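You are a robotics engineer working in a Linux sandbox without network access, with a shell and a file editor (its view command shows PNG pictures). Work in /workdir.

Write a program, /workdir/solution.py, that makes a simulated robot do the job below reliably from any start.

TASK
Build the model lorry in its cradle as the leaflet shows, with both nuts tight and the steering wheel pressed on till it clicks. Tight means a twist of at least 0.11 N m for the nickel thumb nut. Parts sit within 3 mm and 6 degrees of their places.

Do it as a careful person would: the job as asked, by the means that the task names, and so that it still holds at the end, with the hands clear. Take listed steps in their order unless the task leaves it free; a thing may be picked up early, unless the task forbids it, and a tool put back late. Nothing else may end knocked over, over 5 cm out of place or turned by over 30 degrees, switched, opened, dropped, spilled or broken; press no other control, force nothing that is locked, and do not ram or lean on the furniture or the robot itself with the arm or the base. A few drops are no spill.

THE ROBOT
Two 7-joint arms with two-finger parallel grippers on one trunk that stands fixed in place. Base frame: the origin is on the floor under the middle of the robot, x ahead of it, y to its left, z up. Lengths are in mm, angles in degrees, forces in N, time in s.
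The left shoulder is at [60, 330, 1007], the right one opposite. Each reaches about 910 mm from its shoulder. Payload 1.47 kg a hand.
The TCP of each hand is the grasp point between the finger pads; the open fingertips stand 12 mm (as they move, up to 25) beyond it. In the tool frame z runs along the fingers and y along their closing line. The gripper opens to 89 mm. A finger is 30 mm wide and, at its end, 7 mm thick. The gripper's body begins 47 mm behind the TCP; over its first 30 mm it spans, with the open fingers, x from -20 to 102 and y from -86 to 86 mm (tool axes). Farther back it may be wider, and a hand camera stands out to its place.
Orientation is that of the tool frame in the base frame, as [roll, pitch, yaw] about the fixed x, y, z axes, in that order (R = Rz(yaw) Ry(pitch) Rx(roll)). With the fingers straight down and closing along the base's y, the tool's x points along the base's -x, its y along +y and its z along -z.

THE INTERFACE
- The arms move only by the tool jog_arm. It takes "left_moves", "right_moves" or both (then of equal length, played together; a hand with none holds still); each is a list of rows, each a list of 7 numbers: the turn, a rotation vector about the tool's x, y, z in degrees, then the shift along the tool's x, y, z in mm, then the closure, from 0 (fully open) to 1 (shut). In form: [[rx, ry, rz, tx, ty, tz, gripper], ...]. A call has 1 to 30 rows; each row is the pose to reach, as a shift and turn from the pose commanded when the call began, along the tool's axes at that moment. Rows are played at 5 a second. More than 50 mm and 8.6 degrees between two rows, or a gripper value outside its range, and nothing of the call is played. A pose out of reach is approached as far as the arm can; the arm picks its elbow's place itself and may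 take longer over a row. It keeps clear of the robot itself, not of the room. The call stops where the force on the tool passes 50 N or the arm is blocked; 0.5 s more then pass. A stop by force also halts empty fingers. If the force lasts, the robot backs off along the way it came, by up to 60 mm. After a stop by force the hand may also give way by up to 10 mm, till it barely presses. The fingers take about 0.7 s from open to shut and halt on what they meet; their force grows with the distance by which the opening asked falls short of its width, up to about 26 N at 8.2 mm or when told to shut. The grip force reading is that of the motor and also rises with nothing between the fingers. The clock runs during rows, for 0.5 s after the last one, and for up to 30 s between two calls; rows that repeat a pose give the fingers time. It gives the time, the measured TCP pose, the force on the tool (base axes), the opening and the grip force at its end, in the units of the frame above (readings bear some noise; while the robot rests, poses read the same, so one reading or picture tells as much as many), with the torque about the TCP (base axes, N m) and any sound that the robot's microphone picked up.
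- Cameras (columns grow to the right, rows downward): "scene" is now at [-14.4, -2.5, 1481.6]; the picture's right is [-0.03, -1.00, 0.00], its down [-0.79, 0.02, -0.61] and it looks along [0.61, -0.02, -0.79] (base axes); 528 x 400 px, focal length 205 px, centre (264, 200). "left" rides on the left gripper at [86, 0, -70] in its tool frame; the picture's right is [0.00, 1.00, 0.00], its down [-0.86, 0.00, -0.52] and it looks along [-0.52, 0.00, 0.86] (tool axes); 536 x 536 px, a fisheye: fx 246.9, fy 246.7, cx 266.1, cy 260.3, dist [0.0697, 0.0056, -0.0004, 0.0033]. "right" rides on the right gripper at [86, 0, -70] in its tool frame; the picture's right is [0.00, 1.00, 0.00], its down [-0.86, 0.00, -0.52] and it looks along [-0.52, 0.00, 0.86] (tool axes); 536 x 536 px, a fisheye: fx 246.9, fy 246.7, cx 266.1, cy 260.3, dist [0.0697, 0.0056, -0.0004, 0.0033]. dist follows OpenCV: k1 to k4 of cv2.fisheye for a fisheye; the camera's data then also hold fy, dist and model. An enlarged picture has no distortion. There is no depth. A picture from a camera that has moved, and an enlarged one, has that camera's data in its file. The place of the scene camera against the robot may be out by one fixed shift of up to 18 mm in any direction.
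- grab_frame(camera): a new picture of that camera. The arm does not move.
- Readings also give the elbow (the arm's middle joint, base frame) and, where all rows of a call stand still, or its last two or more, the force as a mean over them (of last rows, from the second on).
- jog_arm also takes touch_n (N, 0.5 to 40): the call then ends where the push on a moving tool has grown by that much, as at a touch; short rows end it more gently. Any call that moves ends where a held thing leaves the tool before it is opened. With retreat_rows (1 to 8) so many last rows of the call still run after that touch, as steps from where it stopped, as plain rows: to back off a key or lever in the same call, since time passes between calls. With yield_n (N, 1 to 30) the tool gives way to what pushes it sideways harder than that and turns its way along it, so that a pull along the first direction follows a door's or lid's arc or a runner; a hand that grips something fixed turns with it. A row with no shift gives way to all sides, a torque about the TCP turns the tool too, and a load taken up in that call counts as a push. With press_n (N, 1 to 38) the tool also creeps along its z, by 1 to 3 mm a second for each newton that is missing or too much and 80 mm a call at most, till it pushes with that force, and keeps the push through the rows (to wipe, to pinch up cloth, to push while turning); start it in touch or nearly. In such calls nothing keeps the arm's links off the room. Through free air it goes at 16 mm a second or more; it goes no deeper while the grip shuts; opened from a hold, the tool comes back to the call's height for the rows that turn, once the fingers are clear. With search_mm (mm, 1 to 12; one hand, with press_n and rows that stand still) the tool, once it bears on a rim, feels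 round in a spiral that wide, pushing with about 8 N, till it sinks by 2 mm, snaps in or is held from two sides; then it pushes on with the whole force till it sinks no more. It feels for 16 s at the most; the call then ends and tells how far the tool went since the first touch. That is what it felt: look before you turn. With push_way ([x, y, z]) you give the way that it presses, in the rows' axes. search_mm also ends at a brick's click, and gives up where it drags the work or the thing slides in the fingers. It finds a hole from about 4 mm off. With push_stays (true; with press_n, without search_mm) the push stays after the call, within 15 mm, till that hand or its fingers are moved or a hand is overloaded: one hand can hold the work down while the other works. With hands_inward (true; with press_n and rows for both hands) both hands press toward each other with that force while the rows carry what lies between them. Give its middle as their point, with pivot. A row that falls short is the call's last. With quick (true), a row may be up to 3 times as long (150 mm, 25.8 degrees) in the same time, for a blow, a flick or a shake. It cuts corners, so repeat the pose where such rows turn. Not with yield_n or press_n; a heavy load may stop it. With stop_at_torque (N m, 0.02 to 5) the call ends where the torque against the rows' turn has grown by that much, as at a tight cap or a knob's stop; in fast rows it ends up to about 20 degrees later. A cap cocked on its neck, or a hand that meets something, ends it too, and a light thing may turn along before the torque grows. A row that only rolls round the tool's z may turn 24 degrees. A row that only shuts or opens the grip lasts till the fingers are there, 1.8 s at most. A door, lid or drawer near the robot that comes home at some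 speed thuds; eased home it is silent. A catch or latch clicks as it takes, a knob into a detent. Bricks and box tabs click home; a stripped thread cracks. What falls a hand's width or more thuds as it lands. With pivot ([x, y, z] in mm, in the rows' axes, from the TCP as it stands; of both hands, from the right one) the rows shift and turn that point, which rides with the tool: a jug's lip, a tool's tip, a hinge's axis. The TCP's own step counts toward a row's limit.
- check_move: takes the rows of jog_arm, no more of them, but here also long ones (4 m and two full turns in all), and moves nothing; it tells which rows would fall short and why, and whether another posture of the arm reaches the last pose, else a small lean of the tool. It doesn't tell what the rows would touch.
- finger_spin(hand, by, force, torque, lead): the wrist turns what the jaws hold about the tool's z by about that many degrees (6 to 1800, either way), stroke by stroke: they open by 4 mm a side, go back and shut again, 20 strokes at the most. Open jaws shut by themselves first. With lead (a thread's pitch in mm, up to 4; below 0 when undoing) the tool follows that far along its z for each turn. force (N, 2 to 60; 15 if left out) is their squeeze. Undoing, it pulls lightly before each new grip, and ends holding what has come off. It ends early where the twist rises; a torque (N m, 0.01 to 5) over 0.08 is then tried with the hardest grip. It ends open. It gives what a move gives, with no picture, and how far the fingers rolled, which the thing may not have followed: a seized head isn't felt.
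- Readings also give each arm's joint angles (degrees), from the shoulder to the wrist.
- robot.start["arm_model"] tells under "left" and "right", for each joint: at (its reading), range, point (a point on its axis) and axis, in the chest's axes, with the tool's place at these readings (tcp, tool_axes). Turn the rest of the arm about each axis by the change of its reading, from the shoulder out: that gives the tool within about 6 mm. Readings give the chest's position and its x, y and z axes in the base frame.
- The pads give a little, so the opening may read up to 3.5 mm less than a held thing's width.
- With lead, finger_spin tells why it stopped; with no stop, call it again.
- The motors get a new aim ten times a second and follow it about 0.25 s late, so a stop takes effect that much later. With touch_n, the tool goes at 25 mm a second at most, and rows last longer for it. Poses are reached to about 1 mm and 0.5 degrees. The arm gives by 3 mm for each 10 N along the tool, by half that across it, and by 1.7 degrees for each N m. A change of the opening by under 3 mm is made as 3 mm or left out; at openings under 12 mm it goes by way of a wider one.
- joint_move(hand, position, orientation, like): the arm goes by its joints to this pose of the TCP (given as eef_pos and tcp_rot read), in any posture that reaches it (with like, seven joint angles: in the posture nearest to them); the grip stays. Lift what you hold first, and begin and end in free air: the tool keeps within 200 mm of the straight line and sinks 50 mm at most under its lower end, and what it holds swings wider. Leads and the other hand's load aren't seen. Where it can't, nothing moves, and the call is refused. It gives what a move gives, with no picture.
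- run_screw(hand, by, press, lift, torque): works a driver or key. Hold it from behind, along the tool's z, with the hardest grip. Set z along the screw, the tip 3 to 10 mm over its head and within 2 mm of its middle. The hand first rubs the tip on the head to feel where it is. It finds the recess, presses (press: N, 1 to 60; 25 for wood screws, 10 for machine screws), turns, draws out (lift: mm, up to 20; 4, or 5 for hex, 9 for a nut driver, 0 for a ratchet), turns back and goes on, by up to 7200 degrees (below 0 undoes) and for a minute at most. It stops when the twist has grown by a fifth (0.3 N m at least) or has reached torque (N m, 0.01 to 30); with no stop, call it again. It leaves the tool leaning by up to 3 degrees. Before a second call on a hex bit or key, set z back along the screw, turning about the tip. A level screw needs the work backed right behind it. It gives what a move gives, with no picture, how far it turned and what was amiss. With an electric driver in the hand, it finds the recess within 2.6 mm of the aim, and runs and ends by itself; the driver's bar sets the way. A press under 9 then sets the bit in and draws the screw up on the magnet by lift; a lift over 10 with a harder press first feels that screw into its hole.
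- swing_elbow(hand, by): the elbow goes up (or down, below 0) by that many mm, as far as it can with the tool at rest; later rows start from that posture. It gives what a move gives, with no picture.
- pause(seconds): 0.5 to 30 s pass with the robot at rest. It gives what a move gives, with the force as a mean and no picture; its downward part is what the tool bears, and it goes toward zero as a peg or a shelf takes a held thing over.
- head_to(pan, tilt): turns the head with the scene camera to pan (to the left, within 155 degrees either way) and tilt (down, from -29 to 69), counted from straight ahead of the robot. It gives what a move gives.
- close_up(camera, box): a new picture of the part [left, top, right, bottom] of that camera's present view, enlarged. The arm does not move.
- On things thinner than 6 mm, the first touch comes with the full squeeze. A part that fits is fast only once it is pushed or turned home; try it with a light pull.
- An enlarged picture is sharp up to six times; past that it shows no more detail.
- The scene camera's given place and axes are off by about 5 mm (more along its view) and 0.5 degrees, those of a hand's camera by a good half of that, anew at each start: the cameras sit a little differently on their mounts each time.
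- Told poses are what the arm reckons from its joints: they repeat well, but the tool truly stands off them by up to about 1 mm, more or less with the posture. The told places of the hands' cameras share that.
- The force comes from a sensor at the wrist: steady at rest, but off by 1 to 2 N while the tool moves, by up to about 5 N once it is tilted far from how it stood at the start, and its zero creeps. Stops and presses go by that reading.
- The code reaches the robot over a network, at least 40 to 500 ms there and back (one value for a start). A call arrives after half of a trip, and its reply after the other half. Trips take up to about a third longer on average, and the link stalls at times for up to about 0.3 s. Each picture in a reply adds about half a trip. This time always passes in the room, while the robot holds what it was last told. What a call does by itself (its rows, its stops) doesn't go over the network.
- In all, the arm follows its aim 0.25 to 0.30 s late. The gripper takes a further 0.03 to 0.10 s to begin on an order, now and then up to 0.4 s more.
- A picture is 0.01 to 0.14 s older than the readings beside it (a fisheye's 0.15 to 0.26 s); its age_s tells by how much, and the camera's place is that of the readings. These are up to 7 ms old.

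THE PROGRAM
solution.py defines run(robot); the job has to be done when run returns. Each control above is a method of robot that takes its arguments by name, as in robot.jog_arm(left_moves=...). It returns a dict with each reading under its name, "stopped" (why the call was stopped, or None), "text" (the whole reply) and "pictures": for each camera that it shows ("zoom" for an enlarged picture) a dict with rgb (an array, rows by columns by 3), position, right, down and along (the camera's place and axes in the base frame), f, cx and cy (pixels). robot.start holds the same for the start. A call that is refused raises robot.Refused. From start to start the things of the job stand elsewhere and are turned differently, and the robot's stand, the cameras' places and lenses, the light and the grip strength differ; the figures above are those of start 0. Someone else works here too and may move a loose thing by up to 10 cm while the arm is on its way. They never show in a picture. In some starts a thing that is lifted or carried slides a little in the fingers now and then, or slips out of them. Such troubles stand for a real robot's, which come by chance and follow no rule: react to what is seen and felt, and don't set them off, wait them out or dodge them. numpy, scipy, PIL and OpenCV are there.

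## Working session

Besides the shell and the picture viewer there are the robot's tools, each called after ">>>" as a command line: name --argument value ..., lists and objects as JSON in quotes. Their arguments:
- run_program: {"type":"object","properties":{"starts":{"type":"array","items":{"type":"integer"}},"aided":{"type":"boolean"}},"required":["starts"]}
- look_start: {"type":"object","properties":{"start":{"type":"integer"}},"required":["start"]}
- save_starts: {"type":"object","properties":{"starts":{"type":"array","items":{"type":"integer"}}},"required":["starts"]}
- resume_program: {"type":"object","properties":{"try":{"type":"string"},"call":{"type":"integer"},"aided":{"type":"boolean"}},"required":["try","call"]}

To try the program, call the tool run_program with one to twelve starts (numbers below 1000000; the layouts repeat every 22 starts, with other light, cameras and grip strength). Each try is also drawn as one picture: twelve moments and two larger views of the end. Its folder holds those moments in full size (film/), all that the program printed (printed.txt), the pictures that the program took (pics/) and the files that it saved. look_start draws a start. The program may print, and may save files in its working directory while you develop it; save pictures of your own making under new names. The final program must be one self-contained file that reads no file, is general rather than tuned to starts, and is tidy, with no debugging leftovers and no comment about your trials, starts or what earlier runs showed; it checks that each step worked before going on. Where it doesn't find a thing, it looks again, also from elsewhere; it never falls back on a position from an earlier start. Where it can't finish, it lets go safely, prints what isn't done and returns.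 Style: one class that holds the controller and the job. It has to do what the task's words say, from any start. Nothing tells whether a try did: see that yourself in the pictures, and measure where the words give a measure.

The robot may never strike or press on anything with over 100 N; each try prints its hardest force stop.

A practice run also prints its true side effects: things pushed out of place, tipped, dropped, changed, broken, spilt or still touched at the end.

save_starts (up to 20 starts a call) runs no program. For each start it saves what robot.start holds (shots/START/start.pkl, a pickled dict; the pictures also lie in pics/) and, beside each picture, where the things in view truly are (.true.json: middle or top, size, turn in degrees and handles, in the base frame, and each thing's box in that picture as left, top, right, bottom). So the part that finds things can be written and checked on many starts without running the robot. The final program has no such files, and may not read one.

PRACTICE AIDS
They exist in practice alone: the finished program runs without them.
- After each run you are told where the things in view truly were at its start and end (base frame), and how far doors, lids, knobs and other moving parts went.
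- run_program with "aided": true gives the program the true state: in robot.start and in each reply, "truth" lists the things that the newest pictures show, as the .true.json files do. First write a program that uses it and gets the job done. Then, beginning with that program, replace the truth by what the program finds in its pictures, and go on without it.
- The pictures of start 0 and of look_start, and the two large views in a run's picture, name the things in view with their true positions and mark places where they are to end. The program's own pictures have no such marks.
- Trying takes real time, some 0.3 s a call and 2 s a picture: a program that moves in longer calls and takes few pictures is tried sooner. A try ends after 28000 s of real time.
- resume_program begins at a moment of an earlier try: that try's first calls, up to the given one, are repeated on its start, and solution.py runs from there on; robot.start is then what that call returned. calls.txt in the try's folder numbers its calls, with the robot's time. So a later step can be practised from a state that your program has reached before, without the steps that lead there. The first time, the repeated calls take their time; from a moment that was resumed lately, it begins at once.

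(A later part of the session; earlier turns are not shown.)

```bash
cd /workdir && cat src/5_class.py src/6_survey.py
```

```text
def view_of(picture, usual_tone=None):
    T = flat(*picture["position"])
    T[:3, :3] = Rotation.from_matrix(np.array([picture[name] for name in ("right", "down", "along")]).T).as_matrix()
    return SimpleNamespace(rgb=picture["rgb"], pose=T, fx=picture["f"], fy=picture.get("fy", picture["f"]),
                           cx=picture["cx"], cy=picture["cy"], dist=picture.get("dist"), screens=[], mask=None,
                           tone=tone_of(picture["rgb"], usual_tone))


# ---------------------------------------------------------------- the controller and the job

SEEN = 0.33  # the least score of a close fit that counts as seeing a thing
LOCATED = 0.3  # the same for a thing that may lie any way up
FIRM_TWIST, TEST_TWIST = 0.24, 0.15  # N m: the most that a nut is turned with, and what it must then resist


class Setback(Exception):
    """Something did not go as it should; the text says what."""


class LorryBuilder:
    def __init__(self, robot):
        self.robot = robot
        self.readings = dict(robot.start)
        self.offset = {hand: np.zeros(3) for hand in HANDS}
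        self.shoulder = {hand: np.add(robot.start["chest position"], robot.start["arm_model"][hand]["point"][0])
                         for hand in HANDS}
        self.lens = {hand: view_of(robot.start["pictures"][hand]) for hand in HANDS}
        self.mount_error = {hand: np.eye(4) for hand in HANDS}
        self.opening = {hand: FULL_OPENING for hand in HANDS}
        self.busy_hand = None
        self.held = None
        self.cradle = None
        self.things = []
        self.last_seen = None
        self.failed_holds = []
        self.searches = 0
        self.others = self.free_top = np.zeros((0, 3))

    # ------------------------------------------------------------ talking to the robot

    def call(self, name, **arguments):
        try:
            reply = getattr(self.robot, name)(**arguments)
        except self.robot.Refused as refusal:
            raise Setback("%s was refused (%s)" % (name, refusal))
        self.readings.update({"heard": "", **reply})
        return reply

    def tool(self, hand):
        T = flat(*self.readings[hand + "_eef_pos"] + self.offset[hand])
        T[:3, :3] = Rotation.from_euler("xyz", self.readings[hand + "_tcp_rot"], degrees=True).as_matrix()
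        return T

    def width(self, hand):
        return self.readings[hand + "_gripper_width"]

    def play(self, hand, poses, opening=None, **options):
        """Go through the poses, in the arm's steps of 1 mm and half a degree; tells whether it got to the last."""
        if opening is not None:
            self.opening[hand] = opening
        closure = float(np.clip(1 - self.opening[hand] / FULL_OPENING, 0, 1))
        for first in range(0, len(poses), 30):
            now = self.tool(hand)
            steps = [(np.round(2 * turn_of(T @ inverse(now))) / 2, np.round(T[:3, 3] - now[:3, 3])) for T in poses[first:first + 30]]
            rows = [[*np.ravel(step @ now[:3, :3]).tolist(), closure] for step in steps]
            reply = self.call("jog_arm", **{hand + "_moves": rows}, **options)
            if self.held is not None and ("left the tool" in (reply["stopped"] or "") or self.width(hand) < 0.5):
                self.lose(hand)
            if reply["stopped"] or any("out of reach" in key for key in reply):
                return False
        return True

    def lose(self, hand):
        """Note that the held thing has left the fingers."""
        thing, self.held = self.held, None
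        thing.pose = self.tool(hand) @ inverse(thing.grip)
        self.forget(thing)
        raise Setback("the %s slipped out of the fingers" % thing.kind.name)

    def follow(self, hand, stations, opening=None, step=45.0, **options):
        """Go from station to station in straight lines."""
        stations = [self.tool(hand), *stations]
        poses = [T for start, end in zip(stations, stations[1:]) for T in between(start, end, step)]
        return self.play(hand, poses + poses[-1:], opening, **options)

    def set_jaws(self, hand, opening):
        self.play(hand, [self.tool(hand)] * 2, opening)

    def picture(self, hand, point=None, size=None):
        """A picture by the hand's camera: all of it, or `size` mm across round a point."""
        if point is None:
            picture = self.call("grab_frame", camera=hand)["pictures"][hand]
        else:
            lens = SimpleNamespace(**{**vars(self.lens[hand]), "pose": self.tool(hand) @ CAMERA_MOUNT})
            half = np.arctan2(size / 2, np.linalg.norm(point - lens.pose[:3, 3])) * lens.fx
            middle = np.clip(project(lens, [point])[0], half + 45, np.array(lens.rgb.shape[1::-1]) - half - 45)
            corners = [int(round(value)) for value in (*(middle - half), *(middle + half))]
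            picture = self.call("close_up", camera=hand, box=corners)["pictures"]["zoom"]
        view = view_of(picture, self.lens[hand].tone)
        self.lens[hand].tone = view.tone
        view.tool = view.pose @ inverse(CAMERA_MOUNT)
        self.offset[hand] = view.tool[:3, 3] - self.readings[hand + "_eef_pos"]
        view.pose = view.pose @ self.mount_error[hand]
        view.screens = [(hand_screen(self.width(hand)), view.tool)]
        return view

    # ------------------------------------------------------------ moving about

    @property
    def level(self):
        return self.cradle.pose[2, 3]

    def bearing(self, hand, point):
        return heading(point - self.shoulder[hand])

    def cloud(self, without=None):
        """Points on all known things but one."""
        return np.vstack([moved(thing.pose, thing.kind.shape.cloud) for thing in self.things if thing is not without])

    def within_reach(self, hand, tool):
        """The pose, drawn towards or pushed away from the shoulder as far as the arm needs."""
        outward = flat(yaw=self.bearing(hand, tool[:3, 3]))[:3, 0]
        while stretch_of(self.shoulder[hand], tool) > 642 and (tool[:3, 3] - self.shoulder[hand]) @ outward > 300:
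            tool = flat(*-3 * outward) @ tool
        while (tool[:3, 3] - 247 * tool[:3, 2] - self.shoulder[hand]) @ outward < 200:
            tool = flat(*3 * outward) @ tool
        return tool

    def sweep(self, hand, start, end):
        """Poses from start to end that keep the wrist away from the end of its roll."""
        roll = -SENSE[hand] * self.readings[hand + "_joint angles"][6]
        first, last = angles_of(start), angles_of(end)
        roll += self.bearing(hand, start[:3, 3])
        first[0] = roll + wrap(first[0] - roll)
        last[0] = self.bearing(hand, end[:3, 3]) + wrap(last[0] - self.bearing(hand, end[:3, 3]))
        shift = end[:3, 3] - start[:3, 3]
        count = int(max(np.linalg.norm(shift) / 42, np.linalg.norm(last - first) / 7.5)) + 1
        return [tool_pose(start[:3, 3] + shift * s, *(first + (last - first) * s)) for s in np.linspace(0, 1, count + 1)]

    def bulk(self, hand, opening):
        """The boxes of the hand and of what it holds."""
        if self.held is None:
            return hand_boxes(*sorted((self.width(hand), opening)))
        corners = moved(inverse(self.held.grip), self.held.kind.shape.corners)
        (x0, y0, z0), (x1, y1, z1) = corners.min(0), corners.max(0)
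        return np.vstack([hand_boxes(self.width(hand), self.width(hand)), (x0, x1, 0, max(-y0, y1), z0, z1)])

    def away(self, hand, tool):
        """The way to get clear of tall things: up, and for a hand that is far out, back."""
        outward = (tool[:3, 3] - self.shoulder[hand]) * (1, 1, 0)
        far = np.clip((np.linalg.norm(outward) - 350) / 200, 0, 1)
        return (1 - 0.6 * far) * UP - far * outward / np.linalg.norm(outward)

    def raised_clear(self, hand, tool, opening=None):
        """The pose, raised and drawn back till the hand and its load are clear of all things."""
        boxes = self.bulk(hand, self.opening[hand] if opening is None else opening)
        cloud = self.cloud(self.held)
        for _ in range(100):
            reached = self.within_reach(hand, tool)
            if clearance(reached, boxes, cloud) < 13 or lowest_of(reached, boxes) < self.level + 5:
                tool = flat(z=4) @ tool
            elif clearance(reached, boxes, self.others) < 8:
                tool = flat(*6 * self.away(hand, tool)) @ tool
            else:
                break
        return reached

    def travel(self, hand, goal, opening=None):
        """Bring the hand to a pose, starting again from a plain posture if the shoulder joint runs out of way."""
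        if self.busy_hand not in (None, hand):
            self.park(self.busy_hand)
        self.busy_hand = hand
        arrived = self.cross(hand, goal, opening)
        if not self.readings["stopped"] and (not arrived or abs(self.readings[hand + "_joint angles"][0]) > 160):
            self.unwind(hand)
            arrived = self.cross(hand, goal, opening)
        if not arrived:
            raise Setback("the %s arm was stopped on its way" % hand)

    def cross(self, hand, goal, opening=None):
        """Go up, across over the things and round whatever is tall, and down to the goal; tells whether it got there."""
        boxes = self.bulk(hand, self.opening[hand] if opening is None else opening)
        way, cloud = self.sweep(hand, self.tool(hand), goal), thinned(self.cloud(self.held), np.full(3, 1e4))
        height = min(way[0][2, 3], goal[2, 3])
        while True:
            raised = [self.within_reach(hand, flat(z=max(height - T[2, 3], 0)) @ T) for T in way]
            if all(clearance(T, boxes, cloud) > 12 and lowest_of(T, boxes) > self.level + 12 for T in raised):
                break
            height += 6
        pulls, aways = np.zeros(len(raised)), [self.away(hand, T) for T in raised]
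        for i in range(1, len(raised) - 1):
            while clearance(flat(*pulls[i] * aways[i]) @ raised[i], boxes, self.others) < 15 and pulls[i] < 250:
                pulls[i] += 10
        pulls[1:-1] = np.maximum(pulls[1:-1], np.maximum(pulls[2:], pulls[:-2]) - 15)
        stations = [self.within_reach(hand, flat(*pull * away) @ T) for pull, away, T in zip(pulls, aways, raised)]
        straight_up = [flat(z=min(raised[0][2, 3] - way[0][2, 3], 45)) @ way[0]]
        straight_down = [flat(z=min(raised[-1][2, 3] - goal[2, 3], 45)) @ goal]
        return self.follow(hand, straight_up) and self.follow(hand, stations + straight_down + [goal], opening)

    def park(self, hand):
        bearing = 20 if hand == "left" else -60
        place = self.shoulder[hand] + flat(yaw=bearing)[:3, 0] * 300
        self.travel(hand, tool_pose((*place[:2], self.level + 360), bearing))
        self.busy_hand = None

    def winding(self, hand):
        """How far the shoulder joint is from facing the hand."""
        return self.readings[hand + "_joint angles"][0] - SENSE[hand] * self.bearing(hand, self.tool(hand)[:3, 3])

    def unwind(self, hand):
        """Where the upper arm can stand upright, turn the shoulder joint to face the hand again."""
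        bearing = self.bearing(hand, self.tool(hand)[:3, 3])
        place = self.shoulder[hand] + flat(yaw=bearing)[:3, 0] * 455
        for _ in range(4):
            if self.cross(hand, self.raised_clear(hand, tool_pose((*place[:2], self.level + 330), bearing))):
                break
            self.follow(hand, [flat(*25 * self.away(hand, self.tool(hand))) @ self.tool(hand)], touch_n=4)
        else:
            raise Setback("the %s arm is stuck" % hand)
        self.call("swing_elbow", hand=hand, by=400)
        angles = self.readings[hand + "_joint angles"]
        self.call("joint_move", hand=hand, position=self.readings[hand + "_eef_pos"], orientation=self.readings[hand + "_tcp_rot"],
                  like=[float(angles[0] - self.winding(hand)), 0, 0, angles[3], 0, angles[5], 0])
        LOG('unwound', np.round(angles), np.round(self.readings[hand + "_joint angles"]))
        if self.held is not None and self.width(hand) < 0.5:
            self.lose(hand)

    # ------------------------------------------------------------ getting to know the place

    def nearest_hand(self, point):
        return min(HANDS, key=lambda hand: np.linalg.norm(point - self.shoulder[hand]))

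    def find_cradle(self):
        views = list(self.lens.values())
        height = min(self.tool(hand)[2, 3] for hand in HANDS)
        for turn in (0, 30, -25):
            if turn:
                for hand in HANDS:
                    bearing = heading(np.array([500, 0]) - self.shoulder[hand][:2]) + turn
                    place = self.shoulder[hand] + flat(yaw=bearing)[:3, 0] * 350
                    self.follow(hand, self.sweep(hand, self.tool(hand), tool_pose((*place[:2], height + 70), bearing, 25)))
                views = [self.picture(hand) for hand in HANDS]
            T, score = self.fit_cradle(spot_cradle(views, height), views)
            LOG('cradle', T[:3, 3], yaw_of(T), score)
            if score > 0.2:
                self.cradle = make_thing(CRADLE, T)
                self.things = [self.cradle]
                return
        raise Setback("the cradle was not found")

    def fit_cradle(self, guess, views):
        """The cradle's pose and score, trying it both ways round."""
        fits = []
        for way in (guess, guess @ flat(yaw=180)):
            T, _ = search(CRADLE.shape, way, views, (10, 10, 10, 0, 0, 4), pitch=2)
            fits.append(refine(CRADLE.shape, T, views, (5, 5, 5, 0, 0, 3), grain=0.5))
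        return max(fits, key=lambda fit: fit[1])

    def overlook(self, hand, point, height=350):
        """Put the hand's camera high over a point of the table."""
        bearing = self.bearing(hand, point)
        place = np.r_[point[:2], self.level + height] - 65 * flat(yaw=bearing)[:3, 0]
        self.travel(hand, self.within_reach(hand, tool_pose(place, bearing, 15)))

    def tiles(self):
        """Points of the table from above which the whole work place is seen."""
        frame = self.cradle.pose @ flat(yaw=180 * (self.cradle.pose[:2, 1] @ self.cradle.pose[:2, 3] > 0))
        return moved(frame, [(245, 70, 10), (245, -210, 10), (-15, -150, 10), (-15, 80, 10), (-275, -130, 10), (-275, 100, 10)])

    def survey(self):
        """Look over the table, calibrate both cameras and list what there is."""
        if self.cradle is None:
            self.find_cradle()
        for hand in HANDS:
            self.follow(hand, [flat(z=max(self.level + 360 - self.tool(hand)[2, 3], 0)) @ self.tool(hand)])
            self.park(hand)
        self.mount_error = {hand: np.eye(4) for hand in HANDS}
        first = self.nearest_hand(self.cradle.pose[:3, 3])
        order = sorted(HANDS, key=lambda hand: hand == first)
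        views = []
        for hand in order:
            for point in self.tiles():
                if self.nearest_hand(point) == hand:
                    self.overlook(hand, point)
                    views += [(hand, self.picture(hand)), (hand, self.picture(hand, point, 400))]
        pictures = [view for _, view in views]
        self.cradle.pose, _ = self.fit_cradle(self.cradle.pose, pictures[1::2])
        self.others, _ = lay_of_the_table(pictures, self.things, self.cradle.pose[:3, 3])
        for hand in reversed(order):
            try:
                self.calibrate(hand)
            except Setback:
                if hand == first:
                    raise
                self.recover()
        for hand, view in views:
            view.pose = view.pose @ self.mount_error[hand]
        self.take_stock(pictures[1::2], LOOSE)
        self.others, self.free_top = lay_of_the_table(pictures, self.things, self.cradle.pose[:3, 3])
        KEEP('survey', (views, self.cradle.pose))

    def calibrate(self, hand):
        """Find how the hand's camera really sits, from the cradle seen from four sides and one touch on it."""
        middle = moved(self.cradle.pose, (0, 0, 10))
        bearing, corners, fits = self.bearing(hand, middle), box(-108, 108, -52, 52, 0, 10), []
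        for roll, height, back in ((-125, 110, 60), (-40, 160, -20), (40, 110, 70), (125, 160, 0)):
            yaw = bearing + roll
            self.travel(hand, self.raised_clear(hand, tool_pose(middle + height * UP - back * flat(yaw=yaw)[:3, 0], yaw)))
            view = self.picture(hand, middle, 260)
            T, _ = search(CRADLE.shape, self.cradle.pose, [view], (12, 12, 10, 0, 0, 2), pitch=1.5)
            for grain in (0.5, 0.25, 0.15):
                T, score = refine(CRADLE.shape, T, [view], (3, 3, 3, 1, 1, 1), grain=grain)
            SHOW('cal', view, [(CRADLE.shape, T)], score)
            if score > 0.25:
                fits.append((view.pose, moved(inverse(view.pose) @ T, corners)))
        if len(fits) < 3:
            raise Setback("the %s camera does not show the cradle well enough" % hand)
        level, above = self.level, tool_pose(middle + 42 * UP, bearing + 90)
        if stretch_of(self.shoulder[hand], above) < 640:
            self.travel(hand, flat(z=60) @ above, 0)
            if not self.follow(hand, [above], touch_n=3) or self.follow(hand, [flat(z=-35) @ above], step=1.5, touch_n=2):
                raise Setback("the cradle is not at the height where it was seen")
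            level = self.tool(hand)[2, 3] - tip_of(0) - 10
            self.follow(hand, [flat(z=60) @ above], FULL_OPENING)

        def misfit(x):
            error, cradle = pose(x[:3], x[3:6]), flat(x[6], x[7], level, x[8])
            return np.r_[np.ravel([moved(camera @ error, seen) - moved(cradle, corners) for camera, seen in fits]),
                         x[:6] / (20, 20, 20, 3, 3, 3)]

        x = least_squares(misfit, np.r_[np.zeros(6), middle[:2], yaw_of(self.cradle.pose)], loss="cauchy", f_scale=0.7).x
        LOG('cal', hand, x.round(2), level, 'rms', misfit(x)[:-6].reshape(-1, 3).std(0).round(2))
        self.mount_error[hand] = pose(x[:3], x[3:6])
        if hand == self.nearest_hand(middle):
            self.cradle.pose = flat(x[6], x[7], level, x[8])

    def of_kind(self, *kinds):
        return [thing for thing in self.things if thing.kind in kinds]

    def missing(self, kind):
        return kind.count - len(self.of_kind(kind))

    def take_stock(self, views, kinds):
        """Add what the views show of the kinds and is not listed yet."""
        found = [thing for view in views for thing in sightings(view, kinds, self.level)]
        for thing in sorted(found, key=lambda thing: -thing.score):
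            if thing.score > 0.38 and self.missing(thing.kind) and all(overlap(thing, other) < 0.3 for other in self.things):
                self.things.append(thing)
                LOG('found', thing.kind.name, thing.pose[:3, 3], round(yaw_of(thing.pose), 1), round(thing.score, 2))
                if thing.kind is HOLDER:
                    self.list_boards(thing, views)

    def list_boards(self, holder, views):
        """Find which way round the holder stands, and which of its slots are full."""
        def board(kind, T):
            return make_thing(kind, T, np.mean([refine(kind.shape, T, [view], (1.5, 1.5, 1.5, 0, 0, 1), grain=0.4)[1] for view in views]))

        views = [weighed(view, SIDE_BOARD, self.things) for view in views if shows(view, holder.pose[:3, 3], 60)]
        ways = []
        for way in holder.pose @ HOLDER.alike:
            slots = sorted((board(kind, way @ flat(0, y, 4)) for kind, y in BOARDS_IN_HOLDER), key=lambda board: -board.score)
            ways.append([board for kind in BOARDS for board in [b for b in slots if b.kind is kind][:self.missing(kind)]])
        LOG('holder ways', [np.round([b.score for b in boards], 2) for boards in ways])
        boards = max(ways, key=lambda boards: sum(board.score for board in boards))
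        self.things += [board for board in boards if board.score > 0.2 or not self.searches]

    def in_holder(self, thing):
        return thing.kind in BOARDS and thing.seat is None and any(overlap(thing, holder) > 0.9 for holder in self.of_kind(HOLDER))

    def forget(self, *things):
        """Strike things that are not where they were thought to be off the list."""
        self.last_seen = moved(things[0].pose, things[0].kind.middle)
        self.things = [other for other in self.things if not any(other is thing for thing in things)]

    def look_round(self, point, size):
        """Pictures of a place from three sides."""
        hand = self.nearest_hand(point)
        bearing, distance = self.bearing(hand, point), np.linalg.norm((point - self.shoulder[hand])[:2])
        lean = pose(point, np.interp(distance, (150, 300, 660, 820), (25, 0, 0, -35)) * flat(yaw=bearing)[:3, 1])
        rolls = np.array([-115, 0, 115]) * (1 if wrap(yaw_of(self.tool(hand)) - bearing) < 0 else -1)
        views = []
        for roll in rolls + 12 * (self.searches % 3 - 1):
            tool = lean @ tool_pose(max(75, 0.8 * size - 70) * UP, bearing + roll)
            self.travel(hand, self.raised_clear(hand, tool, FULL_OPENING), FULL_OPENING)
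            views.append(self.picture(hand, point, size))
        return views

    def find_near(self, kind, place):
        """Look from three sides for a thing that lies near a place, any way up; lists it and gives it, or None."""
        for _ in range(2):
            views = [weighed(view, kind, self.things) for view in self.look_round(place, kind.size + 90)]
            KEEP('locate', (kind, views, self.things, place, self.level))
            thing = locate(kind, views, self.screens(flat(*place)), place, self.level)
            SHOW('locate ' + kind.name, views, [(kind.shape, thing.pose)], thing.score, moved(thing.pose, kind.middle), tilt_of(thing.pose[:3, 2]))
            looked_at, place = place, moved(thing.pose, kind.middle)
            if not LOCATED / 2 < thing.score < 1.5 * LOCATED or np.linalg.norm(place - looked_at) < 30:
                break
        if thing.score < LOCATED:
            return None
        self.things.append(thing)
        self.last_seen, thing.untouched = None, False
        distance = cKDTree(moved(thing.pose, kind.shape.cloud)[:, :2]).query(self.others[:, :2])[0]
        self.others = self.others[distance > 20]
        if kind is HOLDER:
            self.list_boards(thing, views)
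        return thing

    def look_for(self, kind):
        """Search for a missing thing: where it was last seen, then all over the table."""
        self.searches += 1
        start = self.cradle.pose[:3, 3] if self.last_seen is None else np.r_[self.last_seen[:2], self.level]
        shift, tried = flat(yaw=137 * self.searches)[:3, 0] * 30, []
        for point in [start, *sorted(self.tiles() + shift, key=lambda tile: np.linalg.norm(tile - start))]:
            hand = self.nearest_hand(point)
            self.overlook(hand, point, 260 if point is start else 320)
            view = weighed(self.picture(hand, point, 380), kind, self.things)
            leads = leads_in(view, kind, self.free_top, self.others[:0 if self.last_seen is None else None])
            SHOW('search ' + kind.name, view, [], leads)
            for lead in leads + [start + 20 * UP] * (point is start and self.last_seen is not None):
                if all(np.linalg.norm(lead - other) > 25 for other in tried):
                    tried.append(lead)
                    thing = self.find_near(kind, lead)
                    if thing is not None:
                        return thing
        self.last_seen = None
        raise Setback("a %s was not found" % kind.name)
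```

```bash
cd /workdir && cat src/3_see.py
```

```text
# ---------------------------------------------------------------- finding things in pictures

def lattice(xs, ys, z):
    return np.stack([*np.meshgrid(xs, ys), np.full((len(ys), len(xs)), float(z))], -1)


def sampled(view, image, points):
    """The values of an image that belongs to a view, at a 2-D array of points; 0 outside the picture."""
    pixels = project(view, points.reshape(-1, 3)).reshape(*points.shape[:2], 2)
    return cv2.remap(image, pixels.astype(np.float32), None, cv2.INTER_LINEAR)


def oblong_mask(half_length, half_width, yaw, size):
    x, y = moved(flat(yaw=-yaw), lattice(*[np.arange(-size, size + 1)] * 2, 0))[..., :2].transpose(2, 0, 1)
    return (np.clip(half_length - abs(x) + 0.5, 0, 1) * np.clip(half_width - abs(y) + 0.5, 0, 1)).astype(np.float32)


def spot_cradle(views, below):
    """The likeliest pose of a wooden oblong of the cradle's size on a green top, some way under a height."""
    xs, ys, best, found = np.arange(100, 1000, 5), np.arange(-800, 800, 5), 0, None
    evidence = [np.float32(coloured(tints, "wood")) - bare for tints, bare in map(tints_of, views)]
    for z in below - np.arange(150, 480, 15):
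        plan = sum(sampled(view, image, lattice(xs, ys, z)) for view, image in zip(views, evidence))
        for yaw in range(0, 180, 6):
            inside = oblong_mask(108 / 5, 52 / 5, yaw, 28)
            ring = oblong_mask(120 / 5, 64 / 5, yaw, 28) - inside
            _, score, _, (i, j) = cv2.minMaxLoc(cv2.filter2D(plan, -1, inside / inside.sum() - ring / ring.sum()))
            if score > best:
                best, found = score, flat(xs[i], ys[j], z - 10, yaw)
    return found


# Bounds of (red / green, blue / green, brightness), as logarithms of their ratios to the table top's.
COLOURS = {
    "black": ((0.10, 0.03, -3.0), (0.35, 0.25, -0.25)),
    "purple": ((0.26, 0.22, -3.0), (0.70, 0.80, 3.0)),
    "red": ((0.45, -0.10, -3.0), (2.50, 0.25, 3.0)),
    "wood": ((0.30, -0.60, -3.0), (0.70, 0.05, 3.0)),
    "brass": ((0.10, -0.90, -3.0), (0.50, -0.16, 3.0)),
    "cream": ((0.13, -0.17, -0.8), (0.33, 0.22, 3.0)),
    "teal": ((-1.0, 0.07, -3.0), (0.04, 0.26, 3.0)),
    "nickel": ((0.12, 0.07, -0.2), (0.32, 0.27, 3.0)),
}


# Glossy things take on the colour beside them, but stay bluer than this.
MIRRORED = {("nickel", "cream"): 0.05, ("purple", "wood"): -0.17}


def coloured(tints, colour):
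    """The mask of a colour. Purple paint is glossy, and turns brown where it mirrors wood."""
    mask = cv2.inRange(tints, *COLOURS[colour]) // 255
    mirroring = (tints @ np.float32((1, 0.6, -0.08)) > 0.52) & (tints[..., 0] < 0.85) & (tints[..., 1] > -0.1)
    return mask | mirroring if colour == "purple" else mask & ~mirroring if colour == "wood" else mask


def disc(diameter):
    return cv2.getStructuringElement(cv2.MORPH_ELLIPSE, (int(diameter) | 1,) * 2)


def logs_of(rgb):
    return np.log(cv2.blur(rgb.astype(np.float32), (3, 3)) + 15)


def tone_of(rgb, usual=None):
    """The table top's colour in a picture, or the usual one if it shows little of the top."""
    logs = logs_of(rgb)
    green = (abs(logs @ (-0.5, 1, -0.5) - 0.21) < 0.09) & (abs(logs @ (1, 0, -1)) < 0.4)
    if usual is not None and green.mean() < 0.15:
        return usual
    return np.median(logs[green] if green.any() else logs[0], axis=0)


def tints_of(view):
    """Each pixel's colour against the table top's, and the mask of the bare top."""
    red, middle, blue = cv2.split(logs_of(view.rgb) - view.tone)
    tints = cv2.merge([red - middle, blue - middle, (red + middle + blue) / 3])
    greyness = np.clip(0.77 * tints[..., 0] + 0.64 * tints[..., 1], -0.06, 0.07)
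    return tints, np.hypot(tints[..., 0] - 0.77 * greyness, tints[..., 1] - 0.64 * greyness) < 0.06


def fittings_of(shape):
    return SimpleNamespace(solids=shape.solids[1:], planes=shape.planes[1:])


def weighed(view, kind, things):
    """The view with each pixel's evidence for a thing of the kind (0 to 1), and its distance to what is known there.

    The kind's colour speaks for it; the colour of the table, or of a known thing where that stands, speaks against it.
    The fingers and the metal fittings of known things tell nothing.
    """
    tints, bare = tints_of(view)
    size, own = view.rgb.shape[1::-1], coloured(tints, kind.colour)
    grid = lattice(*(np.arange(1, length, 3) for length in size), 0)
    mute = view.screens + [(fittings_of(thing.kind.shape), thing.pose) for thing in things if thing.kind in (CRADLE, CHASSIS, BED)]
    screens = mute + [(thing.kind.shape, thing.pose) for thing in things]
    depth, met = (cv2.resize(values.reshape(grid.shape[:2]).astype(np.float32), size, interpolation=cv2.INTER_NEAREST)
                  for values in cast(view.pose[:3, 3], rays_of(view, grid.reshape(-1, 3)[:, :2]), screens))
    against = np.float32(bare)
    for colour in {thing.kind.colour for thing in things}:
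        covered = np.isin(met, [number for number, thing in enumerate(things, len(mute)) if thing.kind.colour == colour])
        doubt = (tints[..., 1] > MIRRORED.get((kind.colour, colour), np.inf)) * (0.5 + 0.5 * own)
        against = np.maximum(against, (cv2.dilate(covered.astype(np.uint8), disc(9)) & coloured(tints, colour)) * (1 - doubt))
    evidence = np.float32(0.5 * own + 0.5 * (1 - against))
    evidence[(cv2.dilate(np.uint8((met >= 0) & (met < len(mute))), disc(9)) > 0) & (evidence > 0)] = 0.5
    mask = cv2.dilate(np.clip(3 * cv2.blur(evidence, (5, 5)) - 0.3, 0.3, 1), disc(view.fx / 28))
    return SimpleNamespace(**{**vars(view), "evidence": evidence, "depth": depth, "mask": mask})


def silhouette(view, shape, T, corner=(0, 0), size=None):
    """The mask of a shape in a view, or in a window of it."""
    mask = np.zeros(view.rgb.shape[:2] if size is None else size, np.uint8)
    for solid in shape.solids:
        pixels = np.rint((project(view, moved(T, solid)) - corner) * 8).astype(np.int32)
        cv2.fillConvexPoly(mask, cv2.convexHull(pixels), 1, shift=3)
    return mask


def outline_match(view, evidence, shape, T, reach):
    """How well the shape's silhouette fits the evidence, and its pose, shifted by up to `reach` mm to fit best."""
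    if moved(inverse(view.pose) @ T, shape.corners)[:, 2].min() < 50:
        return 0.0, T
    middle = moved(T, shape.corners.mean(0))
    scale = view.fx / ((middle - view.pose[:3, 3]) @ view.pose[:3, 2])
    pixels, margin, slack = project(view, moved(T, shape.corners)), int(4 * scale) + 1, int(reach * scale)
    corner = pixels.min(0).astype(int) - margin
    size = pixels.max(0).astype(int) + margin - corner + 2
    inside = silhouette(view, shape, T, corner, size[::-1])
    ring = cv2.dilate(inside, disc(2 * margin)) - inside
    template = inside / max(inside.sum(), 1) - ring / max(ring.sum(), 1)
    window = cv2.warpAffine(evidence, np.c_[np.eye(2), slack - corner], tuple(size + 2 * slack), borderValue=0.25)
    _, score, _, place = cv2.minMaxLoc(cv2.matchTemplate(window, template.astype(np.float32), cv2.TM_CCORR))
    return score, flat(*(on_level(view, project(view, [middle]) + place - slack, middle[2])[0] - middle)) @ T


def make_thing(kind, T, score=1.0):
    return SimpleNamespace(kind=kind, pose=T, score=score, seat=None, done=False, untouched=True)


def patches(view, colour, kind, level):
    """The places over the table of patches in a colour mask that may be things of the kind, the largest first."""
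    scale, extent = view.fx / (view.pose[2, 3] - level), np.ptp(kind.shape.corners, axis=0)
    seeds = cv2.morphologyEx(cv2.medianBlur(colour.astype(np.uint8), 3), cv2.MORPH_CLOSE, disc(4 * scale))
    _, _, stats, centres = cv2.connectedComponentsWithStats(seeds)
    areas = stats[:, cv2.CC_STAT_AREA] / scale ** 2
    return [on_level(view, centres[i], level + extent[2] / 2)[0] for i in np.argsort(-areas)
            if i and 0.05 * extent[0] * max(extent[1], 10) < areas[i] < 10 * kind.size ** 2]


def sightings(view, kinds, level):
    """All that looks like one of the kinds standing on the table: things with a pose and a score."""
    tints, bare = tints_of(view)
    scale = view.fx / (view.pose[2, 3] - level)
    small = cv2.resize(cv2.medianBlur((~bare).astype(np.uint8), 5), None, fx=0.25, fy=0.25, interpolation=cv2.INTER_NEAREST)
    bulky = cv2.resize(cv2.morphologyEx(small, cv2.MORPH_OPEN, disc(150 * scale / 4)), bare.shape[::-1])
    found = []
    for kind in kinds:
        colour = coloured(tints, kind.colour)
        evidence = (0.5 * colour + 0.5 * ~bare).astype(np.float32)
        radius = np.hypot(*np.ptp(kind.shape.corners, axis=0)[:2]) / 2
        yaws = (0,) if kind.spin is UP else np.arange(0, kind.period, np.clip(300 / radius, 6, 15))
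        for x, y, _ in patches(view, colour * (1 - bulky), kind, level):
            matches = sorted((outline_match(view, evidence, kind.shape, flat(x, y, level, yaw), radius + 4) for yaw in yaws),
                             key=lambda match: -match[0])
            others = [m for m in matches if abs(wrap(yaw_of(m[1]) - yaw_of(matches[0][1]), kind.period)) > 60]
            for match, T in matches[:1] + others[:1]:
                if match > max(0.35, 0.8 * matches[0][0]):
                    _, T = outline_match(view, evidence, kind.shape, T, 6)
                    T, _ = search(kind.shape, T, [view], (3, 3, 0, 0, 0, 8 * (len(yaws) > 1)), pitch=0.8)
                    T, score = refine(kind.shape, T, [view], (2, 2, 0, 0, 0, 4), grain=0.4)
                    match, _ = outline_match(view, evidence, kind.shape, T, 0)
                    found.append(make_thing(kind, T, match * (score + 0.3)))
    return found


def righted(kind, T):
    """Of the poses that leave a thing as it is, the most upright one, with its axis of pinching level if it is round."""
    poses = T @ kind.alike
    if kind.spin is not None:
        poses = combined(poses, turns(kind.spin, np.arange(-7, 8), kind.middle[2]))
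    return poses[np.argmax(poses[:, 2, 2] + 0.01 * abs(poses[:, 2, 0]) * (kind.spin is UP))]


def distance_between(kind, one, other):
    """How far a thing's corners move, on average, from one pose to the other or its like."""
    corners = np.c_[kind.shape.corners, np.ones(len(kind.shape.corners))].T
    return np.linalg.norm((one - other @ kind.alike) @ corners, axis=1).mean(1).min()


def sits(kind, T, goal):
    """Whether a thing at T is on a goal: not beside it, not turned, and nowhere too high."""
    error = min(inverse(goal) @ T @ kind.alike, key=lambda offset: np.linalg.norm(turn_of(offset)))
    shifts = moved(error, kind.shape.corners) - kind.shape.corners
    LOG('   sits', error[:3, 3], turn_of(error), 'aside %.1f rise %.1f' % (np.linalg.norm(shifts[:, :2].mean(0)), shifts[:, 2].max()))
    return np.linalg.norm(shifts[:, :2].mean(0)) < 2.2 and np.linalg.norm(turn_of(error)) < 9 and shifts[:, 2].max() < 1.8


def leads_in(view, kind, top, ignored):
    """Where, over the points of a top and off the ignored ones, a weighed view shows most evidence for the kind."""
    level, leads = top[0, 2], []
    scale = view.fx / (view.pose[2, 3] - level)

    def pixels_of(points):
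        return project(view, points[moved(inverse(view.pose), points)[:, 2] > 80]).astype(np.int32)

    wanted = cv2.fillConvexPoly(np.zeros_like(view.evidence), cv2.convexHull(pixels_of(top)), 1)
    wanted = cv2.dilate(wanted, np.ones((int(90 * scale),) * 2))
    for pixel in pixels_of(ignored).tolist():
        cv2.circle(wanted, pixel, int(12 * scale), 0, -1)
    solid = cv2.blur(wanted * (view.evidence > 0.75), (5, 5)) ** 4
    for _ in range(3):
        amount = cv2.filter2D(solid, -1, np.float32(disc(kind.size * scale)), borderType=cv2.BORDER_CONSTANT)
        _, most, _, pixel = cv2.minMaxLoc(amount)
        if most < 12 * scale ** 2:
            break
        patch = solid * cv2.circle(np.zeros_like(solid), pixel, int((kind.size / 2 + 8) * scale), 1, -1)
        row, column = np.rint(center_of_mass(patch)).astype(int)
        ray = rays_of(view, (column, row))[0]
        leads.append(view.pose[:3, 3] + ray * (min(view.depth[row, column], (level - view.pose[2, 3]) / ray[2]) - 10))
        solid -= patch
    return leads


def volume_of(views, screens, ticks, level):
    """For each cell of a lattice, how much weighed views speak for (up to 1) or against (below 0) the thing being there."""
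    cells = np.stack(np.meshgrid(*ticks, indexing="ij"), -1)
    points, pros, cons = cells.reshape(len(ticks[0]), -1, 3), 0, 0
    for view in views:
        covered = sampled(view, np.minimum(view.depth, 1e4), points) < np.linalg.norm(points - view.pose[:3, 3], axis=2) - 1.5
        vote = sampled(view, np.float32(np.interp(view.evidence, (0, 0.25, 0.5, 1), (-1, -0.1, 0, 1))), points) * ~covered
        pros, cons = pros + np.maximum(vote, 0), cons + np.maximum(-vote, 0)
    volume = ((pros * 0.15 ** cons - 0.4 * cons) / len(views)).reshape(cells.shape[:3])
    volume[cells[..., 2] < level - 1] = -0.6
    for shape, T in screens:
        for solid, faces in zip(shape.solids, shape.planes):
            block = tuple(slice(*np.searchsorted(tick, (values.min(), values.max()))) for tick, values in zip(ticks, moved(T, solid).T))
            volume[block][(moved(inverse(T), cells[block]) @ faces[:, :3].T + faces[:, 3] < -1).all(-1)] = -0.6
    return volume


def best_shifts(volume, clouds):
    """For each cloud of offsets in cells, the cell round which it gathers the most of a volume."""
    offsets = np.rint(clouds).astype(int)
    margin = abs(offsets).max()
    windows = sliding_window_view(np.pad(volume, margin, constant_values=-0.4), volume.shape)
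    return np.array([np.unravel_index(sum(windows[tuple(cell)] for cell in cloud + margin).argmax(), volume.shape) for cloud in offsets])


def climb(volume, points, frames, places, spreads, tilting):
    """Move poses of points, in a volume's cells, by shrinking random steps to where they gather most; the best first."""
    gyration, random = np.sqrt(points.var(0).sum() - points.var(0)), np.random.default_rng(0)
    for spread in spreads:
        smooth = gaussian_filter(volume, max(0.6 * spread, 0.6))
        for _ in range(9):
            steps = random.normal(size=(2, len(places), 20, 3)) * spread * np.linspace(0, 1, 20)[:, None]
            swings, vertical = steps[0] / gyration, frames[:, None, 2]
            if not tilting:
                swings = vertical * (swings * vertical).sum(2, keepdims=True)
            frames = frames[:, None] @ Rotation.from_rotvec(swings.reshape(-1, 3)).as_matrix().reshape(-1, 20, 3, 3)
            places = places[:, None] + steps[1]
            index = np.moveaxis(np.rint(frames @ points.T + places[..., None]).astype(int), 2, 0)
            scores = smooth.ravel()[np.ravel_multi_index(index, smooth.shape, mode="clip")].mean(-1)
            best = np.arange(len(places)), scores.argmax(1)
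            frames, places, scores = frames[best], places[best], scores[best]
    return [(frames[i], places[i]) for i in np.argsort(-scores)]


def gap_below(kind, T, screens, level):
    """How far a thing could fall till it meets the table or a screen."""
    points = moved(T, kind.shape.cloud[::3])
    eye = points.mean(0) + 1e4 * UP
    distance = np.linalg.norm(points - eye, axis=1)
    return min((cast(eye, (points - eye) / distance[:, None], screens)[0] - distance).min(), points[:, 2].min() - level)


def rough_poses(kind, views, screens, place, level):
    """Poses in which a thing near a place lies within the evidence of all views: tilted any way, and on each of its sides."""
    cell, half = max(1.3, kind.size / 50), kind.size / 2 + 45
    corner = np.array([place[0] - half, place[1] - half, level - 4.5 * cell])
    ticks = [np.arange(start, start + length, cell) for start, length in zip(corner, (2 * half, 2 * half, 135))]
    volume = volume_of(views, screens, ticks, level)
    volume = 0.25 * volume + 0.75 * maximum_filter(volume, 3)
    middle = kind.shape.cloud.mean(0)
    points = (np.random.default_rng(0).permutation(kind.shape.cloud)[:150] - middle) / cell
    sides = np.concatenate([turns(AHEAD, (0, 90, 180, 270)), turns(LEFT, (90, 270))])
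    frames = combined(turns(UP, range(0, 360, 15)), sides)[:, :3, :3]
    coarse = gaussian_filter(maximum_filter(volume, 2), 1)[::3, ::3, ::3]
    places = 3.0 * best_shifts(coarse, points[:50] @ frames.transpose(0, 2, 1) / 3)
    spreads, poses = (kind.size / cell / 20, kind.size / cell / 40, 0.4), []
    for tilting, wanted, group in [(False, 2, slice(side, None, 6)) for side in range(6)] + [(True, 8, slice(None))]:
        wanted += len(poses)
        for frame, position in climb(volume, points, frames[group], places[group], spreads, tilting)[:60 if tilting else 8]:
            T = righted(kind, np.block([[frame, (corner + cell * position - frame @ middle)[:, None]], [np.eye(4)[3]]]))
            gap = 0 if tilting else gap_below(kind, T, screens, level)
            T = flat(z=-gap * (-5 < gap < 9)) @ T
            if all(distance_between(kind, T, other) > max(2.5, kind.size / 25) for other in poses):
                poses.append(T)
            if len(poses) == wanted:
                break
    return poses


def locate(kind, views, screens, place, level):
    """The thing of the kind, any way up, that fits weighed views of a place best."""
    turn, found = np.degrees(6 / kind.size), []
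    for T in rough_poses(kind, views, screens, place, level):
        for grain in (0.6, 0.4, 0.25):
            T, score = refine(kind.shape, T, views, np.repeat((1, turn), 3) * grain * 8, screens, grain)
        match = np.mean([outline_match(view, view.evidence, kind.shape, T, 0)[0] for view in views])
        resting = moved(T, kind.shape.corners)[:, 2].min() > level - 2 and gap_below(kind, T, screens, level) < 4
        found.append(make_thing(kind, T, (match + 0.3) * score * (1 if resting else 0.75)))
    thing = max(found, key=lambda thing: thing.score)
    T, score = refine(kind.shape, thing.pose, views, np.repeat((1, turn), 3), screens, 0.15)
    T = righted(kind, T)
    if tilt_of(T[:3, 2]) < 4 and abs(T[2, 3] - level) < 2:
        T = flat(*T[:2, 3], level, yaw_of(T))
    return make_thing(kind, T, thing.score)


def overlap(one, other):
    """The share of the smaller one's footprint that two things have in common."""
    hulls = [cv2.convexHull(moved(thing.pose, thing.kind.shape.corners)[:, :2].astype(np.float32)) for thing in (one, other)]
    return cv2.intersectConvexConvex(*hulls)[0] / min(map(cv2.contourArea, hulls))


def lay_of_the_table(views, things, middle, cell=8):
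    """Points that bound whatever stands on the table besides the things, and points well inside its free top."""
    xs, ys = (np.arange(-700, 701, cell) + middle[i] for i in (0, 1))
    bare = [cv2.morphologyEx(tints_of(view)[1].astype(np.uint8), cv2.MORPH_OPEN, disc(7)) for view in views]
    known = [np.max([silhouette(view, thing.kind.shape, thing.pose) for thing in things], axis=0) for view in views]
    explained = [a | cv2.dilate(b, disc(11 if view.dist is None else 5)) for a, b, view in zip(bare, known, views)]

    def shown(masks, z):
        points = lattice(xs, ys, z)
        return np.max([sampled(view, 255 * mask, points) > 250 for view, mask in zip(views, masks)], axis=0).astype(np.uint8)

    _, labels = cv2.connectedComponents(cv2.morphologyEx(shown(bare, middle[2]), cv2.MORPH_OPEN, disc(3)))
    main = np.argwhere(labels == np.bincount(labels[labels > 0]).argmax())[:, ::-1].astype(np.float32)
    table = cv2.fillConvexPoly(np.zeros(labels.shape, np.uint8), np.rint(cv2.boxPoints(cv2.minAreaRect(main))).astype(np.int32), 1)
    standing = cv2.morphologyEx(cv2.erode(table, disc(5)) * (1 - shown(explained, middle[2])), cv2.MORPH_OPEN, disc(3))
    free = lattice(xs, ys, middle[2])[cv2.erode(table * (1 - standing), disc(11)) > 0]
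    points = []
    for z in middle[2] + np.arange(cell, 330, cell):
        above = standing * (1 - shown(explained, z))
        points.append(lattice(xs, ys, z)[standing > cv2.erode(above, disc(3))])
        standing = above
    return np.vstack(points), free
```

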